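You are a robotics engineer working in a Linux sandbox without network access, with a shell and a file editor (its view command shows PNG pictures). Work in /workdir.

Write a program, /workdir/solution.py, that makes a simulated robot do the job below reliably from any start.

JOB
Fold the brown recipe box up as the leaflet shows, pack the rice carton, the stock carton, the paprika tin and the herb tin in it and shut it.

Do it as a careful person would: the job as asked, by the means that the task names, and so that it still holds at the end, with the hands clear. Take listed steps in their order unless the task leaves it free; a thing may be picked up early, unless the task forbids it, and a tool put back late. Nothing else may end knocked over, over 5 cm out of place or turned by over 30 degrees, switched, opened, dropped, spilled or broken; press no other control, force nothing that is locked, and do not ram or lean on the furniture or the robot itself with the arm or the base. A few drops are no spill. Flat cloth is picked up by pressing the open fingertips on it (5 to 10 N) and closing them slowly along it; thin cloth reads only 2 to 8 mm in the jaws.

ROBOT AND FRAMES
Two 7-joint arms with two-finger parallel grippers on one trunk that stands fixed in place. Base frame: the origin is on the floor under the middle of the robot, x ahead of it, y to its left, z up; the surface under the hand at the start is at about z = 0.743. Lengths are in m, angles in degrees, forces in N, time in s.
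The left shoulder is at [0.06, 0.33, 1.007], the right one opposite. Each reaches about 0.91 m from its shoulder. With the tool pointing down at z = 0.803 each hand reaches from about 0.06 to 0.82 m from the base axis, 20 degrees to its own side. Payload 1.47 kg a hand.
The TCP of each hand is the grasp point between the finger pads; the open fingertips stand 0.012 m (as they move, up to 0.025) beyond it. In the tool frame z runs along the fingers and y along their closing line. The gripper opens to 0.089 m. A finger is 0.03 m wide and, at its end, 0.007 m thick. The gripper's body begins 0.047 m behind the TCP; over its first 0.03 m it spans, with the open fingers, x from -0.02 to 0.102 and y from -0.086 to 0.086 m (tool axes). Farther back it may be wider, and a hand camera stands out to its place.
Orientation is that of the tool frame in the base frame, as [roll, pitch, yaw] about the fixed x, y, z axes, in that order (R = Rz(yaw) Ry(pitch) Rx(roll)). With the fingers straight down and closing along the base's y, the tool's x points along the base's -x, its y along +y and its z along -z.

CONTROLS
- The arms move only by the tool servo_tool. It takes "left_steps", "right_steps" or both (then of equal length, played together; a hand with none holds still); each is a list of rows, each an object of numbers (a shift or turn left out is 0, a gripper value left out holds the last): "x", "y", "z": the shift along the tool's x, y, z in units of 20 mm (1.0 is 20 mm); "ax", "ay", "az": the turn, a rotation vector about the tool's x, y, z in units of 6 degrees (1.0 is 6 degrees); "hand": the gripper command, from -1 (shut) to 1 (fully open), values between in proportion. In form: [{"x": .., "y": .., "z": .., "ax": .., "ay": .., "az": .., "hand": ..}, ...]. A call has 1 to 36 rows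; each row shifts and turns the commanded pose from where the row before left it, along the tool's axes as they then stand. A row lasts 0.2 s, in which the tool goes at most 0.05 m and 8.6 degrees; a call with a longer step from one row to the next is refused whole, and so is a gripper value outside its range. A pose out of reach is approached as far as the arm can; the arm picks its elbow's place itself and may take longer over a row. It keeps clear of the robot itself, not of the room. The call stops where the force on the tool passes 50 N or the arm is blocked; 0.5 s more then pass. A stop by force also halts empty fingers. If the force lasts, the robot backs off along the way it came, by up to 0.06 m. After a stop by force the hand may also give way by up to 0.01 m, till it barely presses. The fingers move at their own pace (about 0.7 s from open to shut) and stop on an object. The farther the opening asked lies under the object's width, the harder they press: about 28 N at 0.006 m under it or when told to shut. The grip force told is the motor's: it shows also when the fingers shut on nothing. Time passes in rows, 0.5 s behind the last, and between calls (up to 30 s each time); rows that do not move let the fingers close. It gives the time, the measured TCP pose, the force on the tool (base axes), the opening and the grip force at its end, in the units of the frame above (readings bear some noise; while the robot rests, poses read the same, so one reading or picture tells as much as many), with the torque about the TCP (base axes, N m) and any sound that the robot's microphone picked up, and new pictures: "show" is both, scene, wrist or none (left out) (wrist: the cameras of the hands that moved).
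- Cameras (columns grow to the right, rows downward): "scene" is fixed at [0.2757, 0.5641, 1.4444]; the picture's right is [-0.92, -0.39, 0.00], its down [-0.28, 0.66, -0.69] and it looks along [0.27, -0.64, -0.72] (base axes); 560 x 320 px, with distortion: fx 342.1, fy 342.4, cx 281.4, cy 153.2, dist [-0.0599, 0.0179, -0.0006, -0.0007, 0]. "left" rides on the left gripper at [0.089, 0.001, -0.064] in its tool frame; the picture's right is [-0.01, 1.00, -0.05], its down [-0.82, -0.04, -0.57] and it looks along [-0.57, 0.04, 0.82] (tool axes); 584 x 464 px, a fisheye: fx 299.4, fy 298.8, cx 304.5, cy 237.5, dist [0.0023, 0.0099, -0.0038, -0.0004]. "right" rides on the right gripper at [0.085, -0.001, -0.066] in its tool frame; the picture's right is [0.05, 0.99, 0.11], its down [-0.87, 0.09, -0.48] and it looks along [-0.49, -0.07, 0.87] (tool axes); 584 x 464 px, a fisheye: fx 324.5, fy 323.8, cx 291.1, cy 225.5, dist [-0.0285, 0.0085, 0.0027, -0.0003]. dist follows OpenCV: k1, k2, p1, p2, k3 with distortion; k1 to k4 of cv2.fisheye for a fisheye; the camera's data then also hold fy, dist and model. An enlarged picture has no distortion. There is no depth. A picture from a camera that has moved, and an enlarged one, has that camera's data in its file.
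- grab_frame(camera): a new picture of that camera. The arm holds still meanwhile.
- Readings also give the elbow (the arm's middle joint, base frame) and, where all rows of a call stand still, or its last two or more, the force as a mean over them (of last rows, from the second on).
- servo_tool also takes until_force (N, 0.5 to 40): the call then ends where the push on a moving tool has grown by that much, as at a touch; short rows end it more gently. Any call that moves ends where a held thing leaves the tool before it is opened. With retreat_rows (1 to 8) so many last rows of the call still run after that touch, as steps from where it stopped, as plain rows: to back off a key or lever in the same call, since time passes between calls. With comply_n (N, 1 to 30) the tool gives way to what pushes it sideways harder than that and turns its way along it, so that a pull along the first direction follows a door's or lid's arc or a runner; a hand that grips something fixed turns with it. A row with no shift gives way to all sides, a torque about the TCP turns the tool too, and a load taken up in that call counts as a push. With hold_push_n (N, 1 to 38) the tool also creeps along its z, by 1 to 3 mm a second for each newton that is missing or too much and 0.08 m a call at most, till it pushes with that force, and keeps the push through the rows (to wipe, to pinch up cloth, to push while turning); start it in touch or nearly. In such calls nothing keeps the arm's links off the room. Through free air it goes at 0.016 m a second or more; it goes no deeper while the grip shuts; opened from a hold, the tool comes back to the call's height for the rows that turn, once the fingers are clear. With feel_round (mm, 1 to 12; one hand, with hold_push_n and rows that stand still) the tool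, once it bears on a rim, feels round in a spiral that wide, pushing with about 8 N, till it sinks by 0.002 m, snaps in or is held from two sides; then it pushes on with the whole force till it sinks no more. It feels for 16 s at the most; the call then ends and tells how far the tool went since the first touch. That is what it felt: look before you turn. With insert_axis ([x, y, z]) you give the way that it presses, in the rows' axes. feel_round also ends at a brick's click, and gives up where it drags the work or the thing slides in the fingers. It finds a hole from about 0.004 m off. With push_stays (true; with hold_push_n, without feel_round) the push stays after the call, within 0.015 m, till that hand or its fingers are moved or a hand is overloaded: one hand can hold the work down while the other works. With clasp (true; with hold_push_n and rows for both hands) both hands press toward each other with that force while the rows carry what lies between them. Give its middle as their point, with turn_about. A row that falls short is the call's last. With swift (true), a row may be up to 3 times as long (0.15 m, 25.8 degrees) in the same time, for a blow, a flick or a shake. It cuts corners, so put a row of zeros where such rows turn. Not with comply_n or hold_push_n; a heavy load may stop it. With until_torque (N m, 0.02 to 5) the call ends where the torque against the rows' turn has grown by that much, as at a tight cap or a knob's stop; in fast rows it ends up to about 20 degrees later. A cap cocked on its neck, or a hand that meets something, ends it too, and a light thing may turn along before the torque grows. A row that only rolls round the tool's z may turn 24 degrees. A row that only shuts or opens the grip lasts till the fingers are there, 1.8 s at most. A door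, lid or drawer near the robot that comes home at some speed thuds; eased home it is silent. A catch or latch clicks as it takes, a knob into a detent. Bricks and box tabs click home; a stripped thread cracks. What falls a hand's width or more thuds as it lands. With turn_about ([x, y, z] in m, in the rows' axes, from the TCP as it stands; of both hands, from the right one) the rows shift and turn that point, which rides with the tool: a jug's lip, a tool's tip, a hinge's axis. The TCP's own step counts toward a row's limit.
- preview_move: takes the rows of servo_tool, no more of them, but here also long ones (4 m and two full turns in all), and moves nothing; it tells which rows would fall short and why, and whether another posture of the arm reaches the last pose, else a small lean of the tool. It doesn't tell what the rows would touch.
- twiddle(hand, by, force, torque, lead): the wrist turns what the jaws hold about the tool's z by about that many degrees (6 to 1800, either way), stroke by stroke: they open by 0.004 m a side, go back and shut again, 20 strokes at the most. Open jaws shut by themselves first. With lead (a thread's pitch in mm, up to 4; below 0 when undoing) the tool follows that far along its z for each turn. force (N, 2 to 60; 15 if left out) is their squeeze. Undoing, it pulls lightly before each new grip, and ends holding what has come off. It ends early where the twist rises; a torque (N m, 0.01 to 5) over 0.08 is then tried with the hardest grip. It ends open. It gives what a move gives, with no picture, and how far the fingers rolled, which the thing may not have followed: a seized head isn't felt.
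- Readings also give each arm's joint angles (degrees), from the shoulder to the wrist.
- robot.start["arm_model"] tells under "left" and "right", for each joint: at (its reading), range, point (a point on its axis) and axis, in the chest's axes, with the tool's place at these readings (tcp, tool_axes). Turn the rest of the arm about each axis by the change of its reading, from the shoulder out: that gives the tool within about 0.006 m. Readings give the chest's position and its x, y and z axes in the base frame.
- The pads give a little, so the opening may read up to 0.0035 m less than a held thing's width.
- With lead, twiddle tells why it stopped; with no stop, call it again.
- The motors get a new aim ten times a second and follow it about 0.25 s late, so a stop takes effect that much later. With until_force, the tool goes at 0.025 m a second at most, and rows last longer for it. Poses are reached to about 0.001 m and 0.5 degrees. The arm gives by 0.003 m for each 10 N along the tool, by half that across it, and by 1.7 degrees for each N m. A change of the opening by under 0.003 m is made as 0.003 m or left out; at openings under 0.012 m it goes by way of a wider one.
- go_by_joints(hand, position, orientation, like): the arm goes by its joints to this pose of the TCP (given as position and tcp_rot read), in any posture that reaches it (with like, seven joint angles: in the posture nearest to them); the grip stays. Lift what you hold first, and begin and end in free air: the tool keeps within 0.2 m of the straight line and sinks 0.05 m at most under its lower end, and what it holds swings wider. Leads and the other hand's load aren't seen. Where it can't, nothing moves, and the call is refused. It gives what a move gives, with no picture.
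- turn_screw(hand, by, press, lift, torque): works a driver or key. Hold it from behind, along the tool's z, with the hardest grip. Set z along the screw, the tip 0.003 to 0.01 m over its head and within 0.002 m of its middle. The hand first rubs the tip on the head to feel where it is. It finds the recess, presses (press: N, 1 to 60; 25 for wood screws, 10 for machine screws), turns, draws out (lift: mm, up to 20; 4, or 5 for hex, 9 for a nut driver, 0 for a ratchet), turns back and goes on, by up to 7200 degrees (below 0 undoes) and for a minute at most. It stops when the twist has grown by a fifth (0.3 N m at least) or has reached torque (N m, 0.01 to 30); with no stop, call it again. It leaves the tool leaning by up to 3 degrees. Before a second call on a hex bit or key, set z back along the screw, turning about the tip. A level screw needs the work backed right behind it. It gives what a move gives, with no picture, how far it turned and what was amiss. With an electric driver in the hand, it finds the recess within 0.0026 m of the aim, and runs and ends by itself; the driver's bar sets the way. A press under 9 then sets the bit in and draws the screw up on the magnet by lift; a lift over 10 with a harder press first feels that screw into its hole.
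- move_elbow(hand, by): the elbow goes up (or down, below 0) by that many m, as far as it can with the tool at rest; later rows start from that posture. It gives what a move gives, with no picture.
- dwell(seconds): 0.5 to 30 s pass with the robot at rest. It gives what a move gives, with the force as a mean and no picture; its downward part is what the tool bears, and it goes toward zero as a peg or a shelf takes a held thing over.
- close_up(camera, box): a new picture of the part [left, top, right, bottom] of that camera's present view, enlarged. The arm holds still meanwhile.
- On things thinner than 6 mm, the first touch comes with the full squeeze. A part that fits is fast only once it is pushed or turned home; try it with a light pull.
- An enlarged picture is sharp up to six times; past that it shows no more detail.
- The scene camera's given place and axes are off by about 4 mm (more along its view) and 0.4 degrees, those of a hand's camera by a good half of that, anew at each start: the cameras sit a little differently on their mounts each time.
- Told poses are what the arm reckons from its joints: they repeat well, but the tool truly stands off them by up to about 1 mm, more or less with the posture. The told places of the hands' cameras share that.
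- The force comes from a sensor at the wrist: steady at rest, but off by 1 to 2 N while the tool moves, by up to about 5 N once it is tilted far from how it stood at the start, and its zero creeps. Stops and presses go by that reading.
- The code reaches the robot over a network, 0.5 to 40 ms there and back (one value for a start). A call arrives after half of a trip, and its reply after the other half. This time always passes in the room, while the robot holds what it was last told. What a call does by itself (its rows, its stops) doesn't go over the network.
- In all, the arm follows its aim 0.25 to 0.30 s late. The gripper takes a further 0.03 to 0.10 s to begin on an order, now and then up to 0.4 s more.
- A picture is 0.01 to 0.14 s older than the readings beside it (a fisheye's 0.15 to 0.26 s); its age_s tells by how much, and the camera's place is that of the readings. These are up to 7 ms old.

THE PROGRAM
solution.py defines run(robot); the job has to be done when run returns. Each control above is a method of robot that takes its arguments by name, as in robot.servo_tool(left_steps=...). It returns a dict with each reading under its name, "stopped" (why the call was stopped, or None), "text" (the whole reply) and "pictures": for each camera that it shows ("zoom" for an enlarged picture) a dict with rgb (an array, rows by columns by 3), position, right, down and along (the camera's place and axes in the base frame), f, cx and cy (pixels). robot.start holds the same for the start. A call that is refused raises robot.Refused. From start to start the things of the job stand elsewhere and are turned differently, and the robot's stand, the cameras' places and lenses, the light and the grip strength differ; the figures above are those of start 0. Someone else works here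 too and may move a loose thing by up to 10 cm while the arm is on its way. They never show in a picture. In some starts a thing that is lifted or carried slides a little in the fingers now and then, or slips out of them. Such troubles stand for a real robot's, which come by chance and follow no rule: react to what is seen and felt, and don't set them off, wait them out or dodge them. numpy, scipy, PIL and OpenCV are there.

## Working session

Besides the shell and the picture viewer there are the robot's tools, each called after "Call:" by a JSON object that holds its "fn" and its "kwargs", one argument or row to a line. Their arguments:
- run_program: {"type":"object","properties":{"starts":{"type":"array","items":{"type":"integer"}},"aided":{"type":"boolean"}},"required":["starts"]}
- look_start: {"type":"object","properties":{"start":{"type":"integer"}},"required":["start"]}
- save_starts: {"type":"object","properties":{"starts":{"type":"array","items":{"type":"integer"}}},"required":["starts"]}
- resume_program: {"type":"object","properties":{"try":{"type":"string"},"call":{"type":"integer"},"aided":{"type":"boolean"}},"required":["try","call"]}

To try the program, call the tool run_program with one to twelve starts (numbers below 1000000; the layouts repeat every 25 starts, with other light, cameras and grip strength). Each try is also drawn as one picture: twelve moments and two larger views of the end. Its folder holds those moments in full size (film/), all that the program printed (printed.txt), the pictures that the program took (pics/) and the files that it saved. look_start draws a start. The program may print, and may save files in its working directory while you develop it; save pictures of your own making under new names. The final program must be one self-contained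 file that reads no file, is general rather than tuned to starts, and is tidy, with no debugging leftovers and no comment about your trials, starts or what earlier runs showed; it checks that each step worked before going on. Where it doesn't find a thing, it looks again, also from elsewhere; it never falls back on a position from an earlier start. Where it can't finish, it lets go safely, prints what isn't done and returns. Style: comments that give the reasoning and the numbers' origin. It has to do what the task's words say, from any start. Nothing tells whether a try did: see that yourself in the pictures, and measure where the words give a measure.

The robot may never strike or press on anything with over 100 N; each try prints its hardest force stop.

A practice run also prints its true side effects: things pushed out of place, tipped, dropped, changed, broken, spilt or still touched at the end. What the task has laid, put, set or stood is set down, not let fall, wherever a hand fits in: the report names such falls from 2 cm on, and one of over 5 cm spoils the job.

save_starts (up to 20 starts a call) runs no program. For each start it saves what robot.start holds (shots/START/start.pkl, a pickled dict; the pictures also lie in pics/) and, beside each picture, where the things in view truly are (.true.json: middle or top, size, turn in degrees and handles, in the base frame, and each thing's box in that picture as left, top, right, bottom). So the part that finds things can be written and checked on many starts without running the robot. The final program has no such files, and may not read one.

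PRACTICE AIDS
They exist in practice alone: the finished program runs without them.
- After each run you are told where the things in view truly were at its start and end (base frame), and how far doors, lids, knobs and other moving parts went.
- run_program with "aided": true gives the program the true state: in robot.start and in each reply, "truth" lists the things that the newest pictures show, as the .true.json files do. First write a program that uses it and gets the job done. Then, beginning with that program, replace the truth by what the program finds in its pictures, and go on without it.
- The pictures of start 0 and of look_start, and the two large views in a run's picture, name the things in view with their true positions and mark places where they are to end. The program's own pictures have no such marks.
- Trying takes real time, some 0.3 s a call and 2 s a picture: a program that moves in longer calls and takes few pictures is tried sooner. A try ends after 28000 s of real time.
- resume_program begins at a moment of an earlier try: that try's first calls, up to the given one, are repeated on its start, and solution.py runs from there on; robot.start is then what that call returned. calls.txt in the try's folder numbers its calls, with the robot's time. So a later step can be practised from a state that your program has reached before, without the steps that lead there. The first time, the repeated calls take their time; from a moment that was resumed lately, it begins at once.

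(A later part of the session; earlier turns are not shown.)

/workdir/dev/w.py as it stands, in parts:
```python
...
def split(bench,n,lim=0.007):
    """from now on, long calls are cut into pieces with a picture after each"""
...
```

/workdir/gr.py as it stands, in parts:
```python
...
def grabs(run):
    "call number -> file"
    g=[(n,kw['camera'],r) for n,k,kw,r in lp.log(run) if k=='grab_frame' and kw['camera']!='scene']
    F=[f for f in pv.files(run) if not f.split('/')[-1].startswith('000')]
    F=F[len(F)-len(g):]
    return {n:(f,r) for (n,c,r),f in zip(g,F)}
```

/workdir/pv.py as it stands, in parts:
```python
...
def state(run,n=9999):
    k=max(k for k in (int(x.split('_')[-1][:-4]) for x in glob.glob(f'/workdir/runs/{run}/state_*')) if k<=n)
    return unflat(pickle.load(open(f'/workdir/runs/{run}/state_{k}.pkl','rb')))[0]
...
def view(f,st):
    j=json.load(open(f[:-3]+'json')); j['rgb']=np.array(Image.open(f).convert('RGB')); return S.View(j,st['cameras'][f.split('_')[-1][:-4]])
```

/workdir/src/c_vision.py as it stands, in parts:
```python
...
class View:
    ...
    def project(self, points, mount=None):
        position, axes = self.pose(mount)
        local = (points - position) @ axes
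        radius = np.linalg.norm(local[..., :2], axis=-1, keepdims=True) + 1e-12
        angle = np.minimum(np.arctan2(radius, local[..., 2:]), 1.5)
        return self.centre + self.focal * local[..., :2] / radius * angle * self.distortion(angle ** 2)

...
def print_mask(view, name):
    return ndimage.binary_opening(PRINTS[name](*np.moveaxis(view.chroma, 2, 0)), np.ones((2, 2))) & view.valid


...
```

```bash
cd /workdir && cat src/d_bench.py
```

```text
# ---------------------------------------------------------------- the bench

WALLS = ("front", "back")


class Bench:
    """The arms and cameras, and all that is known of the table, the box and the goods."""

    def __init__(self, robot):
        self.robot, self.arms = robot, Arms(robot)
        self.cameras = {hand: Camera() for hand in HANDS}
        self.table, self.items, self.packed, self.latest = None, {}, [], []
        # A middling mailer box on a surface at the stated height; the survey replaces all of it.
        self.box = Box((0.5, 0.0, 0.743), 0.0, (0.21, 0.136, 0.062))

    @property
    def level(self):
        return self.box.origin[2]

    def go(self, goals, height=0.1):
        """Takes hands to poses by way of a height above the table. They take turns if their
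        cameras, which stand 0.1 m out from the fingers, would meet."""
        routes = {hand: self.arms.route(hand, goal, self.level + height) for hand, goal in goals.items()}
        left, right = ([pose.p + 0.1 * pose.axes[:, 0] for pose in poses] for poses in self.arms.fill(routes).values())
        apart = np.linalg.norm(np.subtract(left, right), axis=1).min() > 0.06
        for turn_of in [routes] if apart else [{hand: routes[hand]} for hand in routes]:
            self.arms.play(turn_of)
        for hand in goals:
            self.arms.settle(hand)

    def hover(self, hand, out, back, lean, spin, up=CARD):
        """Shut fingers with their lowest corner 4 mm over a point of the box."""
        return self.box.pose(hand, self.box.at(hand, out, back, up), lean, spin).backed(-UP, 0.004)

    def press_down(self, hand, newtons, travel):
        if not self.arms.press(hand, -UP, newtons, travel, 0.006):
            raise Trouble(f"the {hand} hand found nothing to press on")

    def stand_clear(self):
        """Sets down what is carried, lets go of the card and draws the hands back along their
        fingers, as far as each of these moves can be made."""
        arms, failure = self.arms, contextlib.suppress(Trouble, self.robot.Refused)
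        if arms.carrier:
            with failure:
                arms.move(arms.carrier, arms.aim[arms.carrier].moved(-UP * 0.1), until_force=3)
            arms.carrier = None
        for hand in HANDS:
            here = arms.measured(hand)
            eased = here.opened(min(OPEN, here.opening + 0.012) if here.opening > 0.001 else 0.0)
            for back in (0.0, 0.04, 0.08):
                with failure:
                    arms.move(hand, eased.moved(-back * here.axes[:, 2]), step=0.012)

    def views(self, hands=HANDS):
        self.latest = [View(self.robot.grab_frame(camera=hand)["pictures"][hand], self.cameras[hand]) for hand in hands]
        return self.latest

    def overhead(self, hand, x, y, spin):
        return Pose((x, -SIDE[hand] * y, self.level + 0.32), hand_axes(hand, (0, 0), spin), 0.0)

    def scan(self):
        """Pictures of the whole table. The cameras look outward, back, inward and ahead, so
        that nothing stays hidden and the errors of their mounts show."""
        views = []
        for place in ((0.55, 0.17, 90), (0.62, 0.17, 180), (0.55, 0.2, 270), (0.4, 0.17, 20)):
            self.go({hand: self.overhead(hand, *place) for hand in HANDS}, 0.29)
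            views += self.views()
        return views

    def survey(self):
        for hand in HANDS:
            self.arms.reseat(hand, self.overhead(hand, 0.45, 0.27, 90))
        for _ in range(3):
            views = self.scan()
            balance(views, self.level)
            self.box, share = fit_box(views, search_box(views, self.box, range(-180, 180, 5)), height_doubt=0.01)
            if share > 0.5:
                break
        else:
            raise Trouble("the flat box is not to be seen")
        self.feel_level()
        self.box, _ = fit_box(views, self.box, reaches=(0.005, 0.003), height_doubt=1e-5)
        for name in PRINTS:
            self.items[name] = measure_item(views, name, self.level) or self.search(name)
        covered = footprint(self.box.outlines(), 0.008) | footprint([i.outline() for i in self.items.values()], 0.025)
        self.table = Table(views, self.level, covered)

    def feel_level(self):
        """A touch on the flat card gives the table's height to half a millimetre."""
        hand = "left" if self.box.origin[1] > 0 else "right"
        tip = self.box.at(hand, 0, 0.02, 0.015)
        self.go({hand: Pose(tip + UP * tip_reach(0.0), hand_axes(hand, (0, 0), 20), 0.0),
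                 OTHER[hand]: self.overhead(OTHER[hand], 0.42, 0.25, 20)}, 0.05)
        if not self.arms.move(hand, self.arms.aim[hand].moved(-UP * 0.025), step=0.002, until_force=3):
            raise Trouble("the table is not at the height that the cameras show")
        self.box.origin[2] = self.arms.measured(hand).tip[2] - CARD + 0.0003
        self.arms.shift(hand, UP * 0.05)

    def search(self, name):
        """Looks all over the table for an item, and notes where the other loose goods are by now."""
        for _ in range(2):
            views = self.scan()
            for other in set(self.items) - {name, *self.packed}:
                known = self.items[other]
                self.items[other] = fit_item(views, known) or search_item(views, known) or known
            item = measure_item(views, name, self.level)
            if item:
                return item
        raise Trouble(f"the {name} is not to be seen")

    def look(self, hands=HANDS, folds=(), back=-0.09):
        """Finds the box anew, with free hands. Their cameras look in from beside its front
        corners, where the walls stand out against the table and the lid is in view as well."""
        self.go({hand: self.box.pose(hand, self.box.at(hand, 0.122, back, 0.17), spin=270) for hand in hands}, 0.11)
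        return self.locate(hands, folds)

    def locate(self, hands, folds=()):
        """Fits the box where it should be. If it is not there, it is looked for all over the
        pictures, and then, if no hand holds anything, from other places."""
        views = self.views(hands)
        # A wide search may catch on a wrong edge of a box that has hardly moved.
        wide, narrow = fit_box(views, self.box, folds), fit_box(views, self.box, folds, (0.005, 0.003))
        box, share = narrow if narrow[1] > wide[1] + 0.1 else wide
        busy = any(self.arms.measured(hand).opening > self.arms.aim[hand].opening + 0.0008 for hand in HANDS)
        for again in (False, True):
            if share > 0.6 or (again and (share > 0.4 or busy)):
                break
            views = self.scan() if again else views
            guess = search_box(views, self.box, self.box.heading + np.arange(-40, 41, 5))
            box, share = max((box, share), fit_box(views, guess, folds), key=lambda fit: fit[1])
        if share < 0.3:
            raise Trouble("the box does not look as it should")
        self.box = box
        return box
```

```bash
cd /workdir && cat src/c_vision.py
```

```text
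# ---------------------------------------------------------------- seeing

# A hand camera's stated place is off by about 2 mm (more along its view) and 0.2 degrees.
MOUNT_SPREAD = vec(0.002, 0.002, 0.003, 0.004, 0.004, 0.004)
# The map of the table: 3 mm cells over all that the hands can reach.
CELL = 0.003
MAP = np.stack(np.meshgrid(np.arange(0.15, 1.0, CELL), np.arange(-0.66, 0.66, CELL), indexing="ij"), -1)


def at_height(xy, z):
    return np.concatenate([xy, np.full((*np.shape(xy)[:-1], 1), z)], -1)


def cells(points):
    """Map cells of base-frame points, as (column, row) for OpenCV."""
    return np.round((np.asarray(points)[..., :2] - MAP[0, 0]) / CELL).astype(np.int32)[..., ::-1]


def footprint(outlines, margin=0.0):
    """The map cells within a margin of these convex outlines."""
    mask = np.zeros(MAP.shape[:2], np.uint8)
    for outline in outlines:
        cv2.fillConvexPoly(mask, cv2.convexHull(np.ascontiguousarray(cells(outline))), 1)
    return ndimage.distance_transform_edt(mask == 0) * CELL <= margin if mask.any() else mask > 0


class Camera:
    """What is learnt of a hand camera: the error of its mount, and the table's colour in it."""

    def __init__(self):
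        self.mount, self.white = np.zeros(6), np.ones(3)


class View:
    """One picture of a hand's fisheye camera."""

    def __init__(self, picture, camera):
        self.camera, self.rgb, self.shaded = camera, picture["rgb"].astype(np.float32), False
        self.stated = np.array(picture["position"]), np.column_stack([picture[k] for k in ("right", "down", "along")])
        self.focal, self.centre = vec(picture["f"], picture["fy"]), vec(picture["cx"], picture["cy"])
        self.distortion = np.polynomial.Polynomial([1.0, *picture["dist"]])
        # The gripper's body fills the lowest rows. The fingers and the lens's rim are black and,
        # unlike a deep shadow, reach the picture's border.
        soft = cv2.blur(self.rgb, (3, 3))
        black = ndimage.binary_opening((soft.max(2) < 65) & (np.ptp(soft, axis=2) < 12), iterations=2)
        black[int(0.825 * len(black)):] = True
        hidden = ndimage.binary_dilation(black, iterations=3)
        self.valid = ~ndimage.binary_propagation(np.zeros_like(hidden), mask=hidden, border_value=1)

    def allow_for_shade(self):
        """For a view into the box: its shadows are as black as the fingers, and their grain looks like colour."""
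        self.rgb[cv2.blur(self.rgb, (3, 3)).max(2) < 50] = 0.2 * self.camera.white
        self.valid[:], self.shaded = True, True

    def pose(self, mount=None):
        mount = self.camera.mount if mount is None else mount
        position, axes = self.stated
        return position + axes @ mount[:3], axes @ cv2.Rodrigues(mount[3:])[0]

    def project(self, points, mount=None):
        position, axes = self.pose(mount)
        local = (points - position) @ axes
        radius = np.linalg.norm(local[..., :2], axis=-1, keepdims=True) + 1e-12
        angle = np.minimum(np.arctan2(radius, local[..., 2:]), 1.5)
        return self.centre + self.focal * local[..., :2] / radius * angle * self.distortion(angle ** 2)

    def rays(self, pixels):
        flat = (pixels - self.centre) / self.focal
        radius = angle = np.linalg.norm(flat, axis=-1, keepdims=True) + 1e-12
        for _ in range(5):
            angle = np.minimum(radius / self.distortion(np.minimum(angle, 1.5) ** 2), 1.5)
        return np.concatenate([flat / radius * np.sin(angle), np.cos(angle)], -1) @ self.pose()[1].T

    def sample(self, image, pixels):
        """The image at these pixels; NaN where the picture shows nothing of the room."""
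        image = image.astype(np.float32)
        image[~self.valid] = np.nan
        return cv2.remap(image, pixels.astype(np.float32), None, cv2.INTER_LINEAR, borderValue=[np.nan] * 3)

    def from_above(self, image, z):
        return self.sample(image, self.project(at_height(MAP, z)))

    @property
    def colour(self):
        """Log colour against the table's: differences of its channels are free of shade and cast."""
        return np.log((self.rgb + 4) / (self.camera.white + 4))

    @property
    def chroma(self):
        """Log red and log blue over green."""
        return self.colour[..., ::2] - self.colour[..., 1:2]


def warmth(colour):
    """Red over blue: 0 on the table, 0.2 and more on brown card."""
    return colour[..., 0] - colour[..., 2]


def fuse(layers):
    """The median of several views' maps. What lies off the table's plane differs and drops out."""
    layers = np.sort(layers, axis=0)
    seen = np.isfinite(layers).sum(0, keepdims=True)
    return sum(np.take_along_axis(layers, np.maximum(i, 0), 0)[0] for i in ((seen - 1) // 2, seen // 2)) / 2


def balance(views, z):
    """The table is the large surface before the robot that is brightest in blue; its colour
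    serves as white. The very brightest cells are the leaflet's."""
    before = (np.abs(MAP[..., 0] - 0.6) < 0.2) & (np.abs(MAP[..., 1]) < 0.38)
    for camera in {view.camera for view in views}:
        bright = []
        for view in (view for view in views if view.camera is camera):
            rgb = view.from_above(view.rgb, z)[before]
            low, high = np.nanpercentile(rgb[:, 2], (72, 92))
            bright.append(np.median(rgb[(rgb[:, 2] >= low) & (rgb[:, 2] <= high)], axis=0))
        camera.white = np.median(unit(bright), axis=0) * np.linalg.norm(bright, axis=1).mean()


def hits(panels, eye, rays):
    """How far each ray goes before it meets the card; the panels are convex slabs."""
    first = np.full(len(rays), np.inf)
    for outline, normal in panels.values():
        sides = unit(np.cross(np.roll(outline, -1, 0) - outline, normal))
        planes = np.vstack([sides, normal, -normal])
        face = (outline[0] - eye) @ normal
        room = np.r_[np.sum((outline - eye) * sides, 1), CARD / 2 + face, CARD / 2 - face]
        slope = rays @ planes.T + 1e-12
        enter = np.where(slope < 0, room / slope, 0).max(1)
        leave = np.where(slope > 0, room / slope, np.inf).min(1)
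        first = np.where(enter < leave, np.minimum(first, enter), first)
    return first


def card_edges(box):
    """Both ends of every edge of both faces of every panel."""
    return np.concatenate([np.stack([outline, np.roll(outline, -1, 0)], 1) + side * normal
                           for outline, normal in box.panels().values() for side in (-CARD / 2, CARD / 2)])


class Outline:
    """Points on the box's expected silhouette in a view, each paired with the place within
    reach where the picture turns from card to table."""

    def __init__(self, view, box, reach):
        self.view, eye, panels, edges = view, view.pose()[0], box.panels(), card_edges(box)
        counts = np.ceil(np.linalg.norm(edges[:, 1] - edges[:, 0], axis=1) / 0.006).astype(int)
        edge = np.tile(np.repeat(np.arange(len(edges)), counts), 2)
        share = np.tile(np.concatenate([(np.arange(n) + 0.5) / n for n in counts]), 2)[:, None]
        along = edges[edge, 1] - edges[edge, 0]
        points = edges[edge, 0] + share * along
        pixels = view.project(points)
        normals = unit(view.project(points + 0.01 * along) - pixels + 1e-9)[:, ::-1] * (1, -1)
        normals[len(edge) // 2:] *= -1
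        keep = np.isfinite(view.sample(view.rgb[..., 0], pixels[None])[0])
        for gap in (0.15, 2.0, 5.0):
            keep[keep] = np.isinf(hits(panels, eye, view.rays((pixels + gap * normals)[keep])))
        self.expected = np.count_nonzero(keep)
        metres = np.linalg.norm(points - eye, axis=1) / view.focal[0]
        offsets = np.full(len(edge), np.nan)
        if self.expected:
            offsets[keep] = self._search(pixels[keep], normals[keep], reach / metres[keep])
        found = np.isfinite(offsets)
        self.edge, self.share, self.normals, self.metres = edge[found], share[found], normals[found], metres[found]
        self.targets = (pixels + offsets[:, None] * normals)[found]

    def _search(self, pixels, normals, reach):
        """Colour tells the card's edge from a shadow's; the blue channel then places it finely.
        Steps among warm tones count less: most lie between panels, but a shadow can be warm too."""
        steps = np.arange(-reach.max() - 6, reach.max() + 6, 0.5)
        lines = pixels[:, None] + steps[:, None] * normals[:, None]
        card = self.view.sample(cv2.blur(warmth(self.view.colour), (2, 2)), lines)
        card = np.interp(card, (0.02, 0.25, 0.7), (0.02, 0.25, 0.45))
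        drop = np.nan_to_num(ndimage.correlate1d(card, np.r_[[1] * 7, 0, 0, 0, [-1] * 7] / 7, axis=1))
        distance = np.abs(steps) / (reach[:, None] + 1)
        best = np.argmax(drop * (1 - 0.3 * distance) * (distance < 1), axis=1)
        rise = np.nan_to_num(np.gradient(self.view.sample(self.view.rgb[..., 2], lines), axis=1))
        rise = np.maximum(rise, 0) ** 3 * (np.abs(steps - steps[best, None]) <= 2.5) + 1e-9
        return np.where(drop[np.arange(len(best)), best] > 0.07, rise @ steps / rise.sum(1), np.nan)

    def errors(self, edges, mount=None):
        """In metres, across the silhouette."""
        points = edges[self.edge, 0] * (1 - self.share) + edges[self.edge, 1] * self.share
        return np.sum((self.view.project(points, mount) - self.targets) * self.normals, 1) * self.metres


def fit_box(views, box, folds=(), reaches=(0.025, 0.012, 0.005, 0.003), height_doubt=None):
    """Moves the box, and turns the named folds, until its silhouette lies on the pictures'.
    With a height_doubt (m), its size, the table's height and the cameras' mounts are fitted too.
    Gives the box and the share of its silhouette that agrees within 2 mm."""
    survey = height_doubt is not None
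    cameras = list({view.camera: None for view in views}) * survey
    start = np.r_[box.origin[:2], box.heading, [box.folds.get(name, 0.0) for name in folds]]
    spread = np.r_[0.01, 0.01, 5.0, [5.0] * len(folds)]
    if survey:
        start = np.concatenate([start, [box.origin[2], *box.size], *(camera.mount for camera in cameras)])
        spread = np.concatenate([spread, [height_doubt, 0.01, 0.01, 0.01], *[MOUNT_SPREAD / 4] * len(cameras)])

    def unpack(values):
        (x, y, heading), angles, rest = np.split(values, (3, 3 + len(folds)))
        z, *size = rest[:4] if survey else (box.origin[2], *box.size)
        mounts = dict(zip(cameras, rest[4:].reshape(-1, 6)))
        return Box((x, y, z), heading, size, {**box.folds, **dict(zip(folds, angles))}), mounts

    def errors(change):
        trial, mounts = unpack(start + change * spread)
        edges = card_edges(trial)
        return np.concatenate([outline.errors(edges, mounts.get(outline.view.camera)) for outline in outlines])

    change, fitted = np.zeros(len(start)), box
    for reach in reaches:
        outlines = [Outline(view, fitted, reach) for view in views]
        change = optimize.least_squares(lambda c: np.r_[errors(c) / (reach / 3), c], change,
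                                        loss="cauchy", max_nfev=15, ftol=1e-4).x
        fitted, mounts = unpack(start + change * spread)
        for camera, mount in mounts.items():
            camera.mount = mount
    return fitted, np.count_nonzero(np.abs(errors(change)) < 0.002) / max(40, sum(o.expected for o in outlines))


def search_box(views, box, headings):
    """The place and heading at which the panels that lie flat best cover the card in the map."""
    card = np.nan_to_num(np.clip(fuse([view.from_above(warmth(view.colour), box.origin[2]) for view in views])
                                 / 0.1 - 1, -1, 1))
    middle, best = MAP[len(MAP) // 2, MAP.shape[1] // 2], (-np.inf, None)
    for heading in headings:
        panels = Box((*middle, 0), heading, box.size, box.folds).panels().values()
        outlines = [outline for outline, _ in panels if outline[:, 2].max() < 1.2 * box.height]
        inside = footprint(outlines)
        around = footprint(outlines, 0.04) & ~inside
        score = cv2.filter2D(card, -1, inside / inside.sum() - around / around.sum(), borderType=cv2.BORDER_CONSTANT)
        if score.max() > best[0]:
            place = MAP[np.unravel_index(score.argmax(), score.shape)]
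            best = score.max(), Box((*place, box.origin[2]), heading, box.size, box.folds)
    return best[1]


class Table:
    """The clear part of the table: its front and side edges and the foot of the leaflet's board,
    each as (direction toward the inside, place along that direction)."""

    def __init__(self, views, z, covered):
        """covered: the map cells of the box and the goods, whose edges are not the table's."""
        colour = cv2.GaussianBlur(fuse([view.from_above(view.colour, z) for view in views]), (3, 3), 0)
        colour[covered] = np.nan
        bare = cv2.blur(np.float32(np.abs(np.diff(colour, axis=2)).max(2) < 0.06), (5, 5)) > 0.25

        def edge_finder(image):
            """Finds the straight line along which the image most often rises toward the inside."""
            slope = np.nan_to_num(np.stack(np.gradient(image), -1))
            sharp = bare & (np.linalg.norm(slope, axis=2) > 0.015)

            def edge(inward, near, far):
                way = vec(cos(inward), sin(inward))
                votes, places = np.histogram(MAP[sharp] @ way, np.arange(near, far, 0.001),
                                             weights=np.clip(slope[sharp] @ way, -0.08, 0.08))
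                votes = ndimage.gaussian_filter1d(votes, 2)
                return votes.max(), inward, places[votes.argmax()] + 0.0005
            return edge

        # The table is brighter than the floor and the cupboards, and warmer than white paper.
        rim, foot = edge_finder(colour[..., 2]), edge_finder(2 * np.minimum(warmth(colour), 0.02))
        edges = max(((rim(a, 0.21, 0.52), rim(a + 90, -0.55, -0.2), rim(a - 90, -0.55, -0.2))
                     for a in np.arange(-20, 20, 0.2)), key=lambda found: sum(edge[0] for edge in found))
        _, self.heading, self.front = edges[0]
        leaflet = max(foot(self.heading + a, -self.front - 0.7, -self.front - 0.44) for a in range(168, 193))
        self.edges = [(vec(cos(inward), sin(inward)), place) for _, inward, place in (*edges, leaflet)]

    def depth(self, points, edges=slice(None)):
        """How far points lie inside the nearest of these edges."""
        return np.min([points[..., :2] @ way - place for way, place in self.edges[edges]], axis=0)


# The goods are told by their print: tests on log(red / green) and log(blue / green).
PRINTS = {
    "rice carton": lambda red, blue: (blue > 0.25) & (red < -0.1),
    "stock carton": lambda red, blue: (blue < -0.38) & (red > -0.1) & (red < -0.5 * blue),
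    "paprika tin": lambda red, blue: (red > 0.38) & (np.abs(blue) < 0.9 * red),
    "herb tin": lambda red, blue: (red < -0.2) & (blue < 0.0),
}
# Blur rounds a patch's corners by about three pixels, which is this much on the table.
ROUNDING = 0.003
# How far a size may change in a fit. One view cannot tell size from distance; only a scan measures it.
KNOWN, UNKNOWN = 0.0001, 0.03


class Item:
    """A carton (a block) or a tin (a drum). Its size is (length, width, height); at heading 0
    the length lies along x."""

    def __init__(self, name, foot, heading, size):
        self.name, self.foot, self.heading, self.size = name, np.array(foot, float), heading, np.array(size, float)
        self.round = name.endswith("tin")

    def moved(self, foot, heading):
        return Item(self.name, foot, heading, self.size)

    def outline(self, share_of_height=0.0):
        angles = np.arange(0, 360, 10)
        shape = np.c_[cos(angles), sin(angles)] if self.round else vec((1, 1), (-1, 1), (-1, -1), (1, -1))
        return self.foot + at_height(shape / 2, share_of_height) * self.size @ turn(UP, self.heading).T

    def printed(self):
        """Points that span the coloured part of the top and of the whole, less ROUNDING on every
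        side. A carton is printed all over, a tin only inside its rim."""
        size = self.size * (0.955 if self.round else 1) - 2 * ROUNDING
        core = Item(self.name, self.foot + UP * (self.size[2] if self.round else ROUNDING), self.heading, size)
        if self.round:
            return core.outline(), core.outline()
        return core.outline(1.0), np.vstack([core.outline(1.0), core.outline()])


def print_mask(view, name):
    return ndimage.binary_opening(PRINTS[name](*np.moveaxis(view.chroma, 2, 0)), np.ones((2, 2))) & view.valid


class Patch:
    """An item's coloured patch in a view, as how far it reaches (m) in each of 24 directions."""

    WAYS = np.array([cos(np.arange(0, 360, 15)), sin(np.arange(0, 360, 15))])

    def __init__(self, view, item):
        self.eye, self.shaded, self.in_view = view.pose()[0], view.shaded, np.zeros(24, bool)
        self.toward = item.foot + UP * item.size[2] - self.eye
        self.across = np.linalg.svd(self.toward[None])[2][1:].T @ self.WAYS
        labels, _ = ndimage.label(ndimage.binary_closing(print_mask(view, item.name), iterations=3))
        pixels = np.argwhere(labels)
        near = pixels[np.linalg.norm(np.cross(view.rays(pixels[:, ::-1]), self.toward), axis=1) < 0.035]
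        if len(near) < 25:
            return
        patch = labels == np.bincount(labels[tuple(near.T)]).argmax()
        # Glare pales glossy print, so the item may reach as far as a trace of its hue or the glare does.
        pale = cv2.blur(view.chroma, (3, 3)) @ unit(view.chroma[patch].mean(0)) > 0.15
        glare = ndimage.binary_dilation(patch, iterations=70, mask=pale | (view.rgb.max(2) > 250))
        spans, with_glare = (self.spans(view.rays(np.argwhere(mask)[:, ::-1])) for mask in (patch, glare))
        self.in_view = ndimage.binary_erosion(view.valid, iterations=5)[patch][spans.argmax(0)]
        # Blur washes out the outermost pixel.
        pixel = np.linalg.norm(self.toward) / view.focal[0]
        self.least = spans.max(0) + pixel
        self.most = np.maximum(self.least, with_glare.max(0))

    def spans(self, rays):
        return rays @ self.across * (self.toward @ self.toward / (rays @ self.toward))[:, None]

    def errors(self, top, whole):
        top, spans = (self.spans(points - self.eye).max(0) + ROUNDING for points in (top, whole))
        if self.shaded:
            # Dark sides lose their colour, so the patch may end anywhere on them.
            spans = np.clip(self.least, top, spans)
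        within = np.clip(spans, self.least, self.most)
        # Between these bounds the item's edge is most likely near one of them.
        doubt = np.minimum(within - self.least, self.most - within)
        return (spans - within + 0.1 * doubt)[self.in_view]


def fit_item(views, item, size_spread=KNOWN):
    """Fits an item to its patches: in every view and every direction, the patch reaches as far
    as the item's farthest corner. None if it is not seen there."""
    patches = [patch for patch in (Patch(view, item) for view in views) if patch.in_view.any()]
    if sum(patch.in_view.sum() for patch in patches) < 16:
        return None
    start, spread = np.r_[item.foot[:2], item.heading, item.size], np.r_[0.05, 0.05, 200, [size_spread] * 3]

    def build(values):
        x, y, heading, length, width, height = values
        return Item(item.name, (x, y, item.foot[2]), heading, np.abs((length, length if item.round else width, height)))

    def errors(values):
        points = build(values).printed()
        return np.concatenate([patch.errors(*points) for patch in patches])

    best = min((optimize.least_squares(lambda v: np.r_[errors(v) / 0.0015, (v - start) / spread],
                                       start + (0, 0, turned, 0, 0, 0), x_scale=spread, loss="soft_l1")
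                for turned in ((0,) if item.round else (0, 60, -60))), key=lambda result: result.cost)
    found = build(best.x)
    if found.size[1] > found.size[0]:
        found = Item(item.name, found.foot, found.heading + 90, found.size[[1, 0, 2]])
    return found if np.median(np.abs(errors(best.x))) < 0.002 and found.size.min() > 0.015 else None


def search_item(views, item, size_spread=KNOWN):
    """Looks for an item all over the map. Its top shows at one place in every view."""
    layers = np.array([view.from_above(print_mask(view, item.name), item.foot[2] + item.size[2]) for view in views])
    votes = ndimage.gaussian_filter(np.nansum(layers, 0) / (np.isfinite(layers).sum(0) + 1), 0.012 / CELL)
    if votes.max() < 0.04:
        return None
    place = MAP[np.unravel_index(votes.argmax(), votes.shape)]
    return fit_item(views, item.moved((*place, item.foot[2]), item.heading), size_spread)


def measure_item(views, name, z):
    """Finds an item and its size in a scan, starting from a size between a tin's and a carton's."""
    return search_item(views, Item(name, (0, 0, z), 0.0, (0.07, 0.045, 0.029)), UNKNOWN)
```

```bash
cd /workdir && cat gr.py it.py pv.py; ls runs 2>/dev/null | tail -3; ls
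```

```text
import pv,lp,numpy as np,cv2,glob,re
S=pv.S
def grabs(run):
    "call number -> file"
    g=[(n,kw['camera'],r) for n,k,kw,r in lp.log(run) if k=='grab_frame' and kw['camera']!='scene']
    F=[f for f in pv.files(run) if not f.split('/')[-1].startswith('000')]
    F=F[len(F)-len(g):]
    return {n:(f,r) for (n,c,r),f in zip(g,F)}
"""it.py: item fits on saved pictures against the truth"""
import pv,gr,lp,numpy as np,glob,re,sys,pickle,os
from multiprocessing import Pool
S=pv.S
def err(r,t): return None if r is None else np.r_[(r.foot-t['centre'])[:2]*1000,0 if r.round else S.wrap(r.heading-t['yaw']-90,180),(r.size-np.array(t['size'])[[1,0,2]])*1000]
def one(run):
    try: G=gr.grabs(run); st=pv.state(run)
    except Exception as e: return [],[]
    ns=sorted(G)
    if ns[0]>10: return [],[]
    z=st['box'].origin[2]; V=[pv.view(G[n][0],st) for n in ns[:8]]; T={t['name']:t for n in ns[:8] for t in G[n][1].get('truth') or []}
    if not T: return [],[]
    I={k:S.measure_item(V,k,z) for k in S.PRINTS}; A=[(run,0,k,err(I[k],T[k])) for k in I]; B=[]
    L=open(f'runs/{run}/dev.txt').read().split('\n')
    for i,l in enumerate(L):
        if '> pick' in l and (m:=re.match(r'\[(\d+) \d+s\]   item (\w+ \w+)',next(x for x in L[i+1:] if '#' not in x))):
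            n,k=int(m[1]),m[2]; t={t['name']:t for t in G[n][1]['truth']}.get(k)
            if t and I[k]: B.append((run,n,k,err(S.fit_item([pv.view(G[n][0],st)],I[k].moved((t['centre'][0]+.003,t['centre'][1]-.003,z),t['yaw']+93),SP),t)))
    return A,B
SP=float(sys.argv[1]) if len(sys.argv)>1 else .001
if __name__=='__main__':
    runs=[d[5:] for d in sorted(glob.glob('runs/0*')) if int(d[5:8])>=46 and os.path.exists(d+'/log.pkl')]
    R=Pool(2).map(one,runs); np.set_printoptions(precision=1,suppress=True,linewidth=200)
    for tag,X in(('survey',sum((r[0] for r in R),[])),('pick',sum((r[1] for r in R),[]))):
        for k in S.PRINTS:
            E=np.array([x[3] for x in X if x[2]==k and x[3] is not None]); d=np.hypot(E[:,0],E[:,1])
            print(tag,k[:5],len(E),'pos rms %.1f max %.1f yaw max %.0f'%(np.sqrt((d**2).mean()),d.max(),abs(E[:,2]).max()),'size',E[:,3:].mean(0),E[:,3:].std(0),abs(E[:,3:]).max(0))
        print('  bad',[(x[0][:3]+x[0][9:],x[1],x[2][:2],x[3] if x[3] is None else x[3][:3].round().tolist()) for x in X if x[3] is None or np.hypot(*x[3][:2])>3.5 or abs(x[3][2])>3])
"""helpers: saved pictures as Views, saved states"""
import glob,json,pickle,numpy as np,rep
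from PIL import Image
S=rep.load('a_base','b_box','c_vision','d_bench','e_goods','f_fold')
def unflat(x):
    if type(x) in(list,tuple): return type(x)(map(unflat,x))
    if type(x) is dict:
        d={k:unflat(v) for k,v in x.items()}
        if '__c' not in d: return d
        c=getattr(S,d.pop('__c')); o=c.__new__(c); vars(o).update(d); return o
    return x
def state(run,n=9999):
    k=max(k for k in (int(x.split('_')[-1][:-4]) for x in glob.glob(f'/workdir/runs/{run}/state_*')) if k<=n)
    return unflat(pickle.load(open(f'/workdir/runs/{run}/state_{k}.pkl','rb')))[0]
def files(run): return sorted(glob.glob(f'/workdir/runs/{run}/pics/*_[lr]*t.png'),key=lambda f:int(f.split('/')[-1].split('_')[0]))
def view(f,st):
    j=json.load(open(f[:-3]+'json')); j['rgb']=np.array(Image.open(f).convert('RGB')); return S.View(j,st['cameras'][f.split('_')[-1][:-4]])
078_start307
078_start308
078_start309
MUJOCO_LOG.TXT
__pycache__
bak
bf.py
bw.py
bw2.py
cam.py
ck.py
cl.py
cs.py
dev
dv.py
ed.py
exp
f2.sh
fk.py
fk.sh
fk2.py
gr.py
ib.py
ie.sh
it.py
jj.py
kin.py
lg.sh
lint.py
lp.py
ls.py
mk.sh
mont.py
mv.py
o1.py
o2.py
o3.py
off.py
ov.py
pics
pk.py
pre_jam.txt
pv.py
rep.py
runs
shots
sm.py
solution.py
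src
start0
tq.py
tr.py
v
vt.py
wb.py
z.sh
```

```bash
cd /workdir && cat > /tmp/a.py <<'E'
import pv,gr,numpy as np,cv2
S=pv.S
run='078_start304'
G=gr.grabs(run); st=pv.state(run,325)
ns=[n for n in sorted(G) if n>=318]
print(ns)
z=st['box'].origin[2]
tiles=[]
for n in ns[:12]:
    v=pv.view(G[n][0],st)
    p=v.project(np.array([[0.467,-0.122,z+0.028]]))[0]
    im=v.rgb.astype(np.uint8).copy()
    m=S.print_mask(v,'herb tin')
    print(n,G[n][0].split('/')[-1],p.round(),m.sum())
    cv2.circle(im,tuple(int(a) for a in p),30,(255,0,255),1)
    cv2.putText(im,str(n),(10,30),0,1,(255,255,0),2)
    tiles.append(cv2.resize(im,(390,310)))
while len(tiles)%4: tiles.append(tiles[0]*0)
M=np.vstack([np.hstack(tiles[i:i+4]) for i in range(0,len(tiles),4)])
cv2.imwrite('v/a.png',M[...,::-1])
E
python - < /tmp/a.py
```

```text
[320, 324, 325, 329, 332, 333, 335, 336, 338, 339, 341, 342, 344, 345, 348, 349, 351, 352, 354, 355]
320 366_right.png [ 46. 174.] 0
324 370_left.png [335. 366.] 0
325 371_right.png [204. 136.] 0
329 375_right.png [-78.  22.] 0
332 379_left.png [370. -86.] 0
333 380_right.png [198. 108.] 0
335 382_left.png [476. 241.] 0
336 383_right.png [251. 260.] 0
338 385_left.png [250. 319.] 0
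339 386_right.png [351. 201.] 0
341 388_left.png [ 86. 124.] 0
342 389_right.png [338. 175.] 0
```

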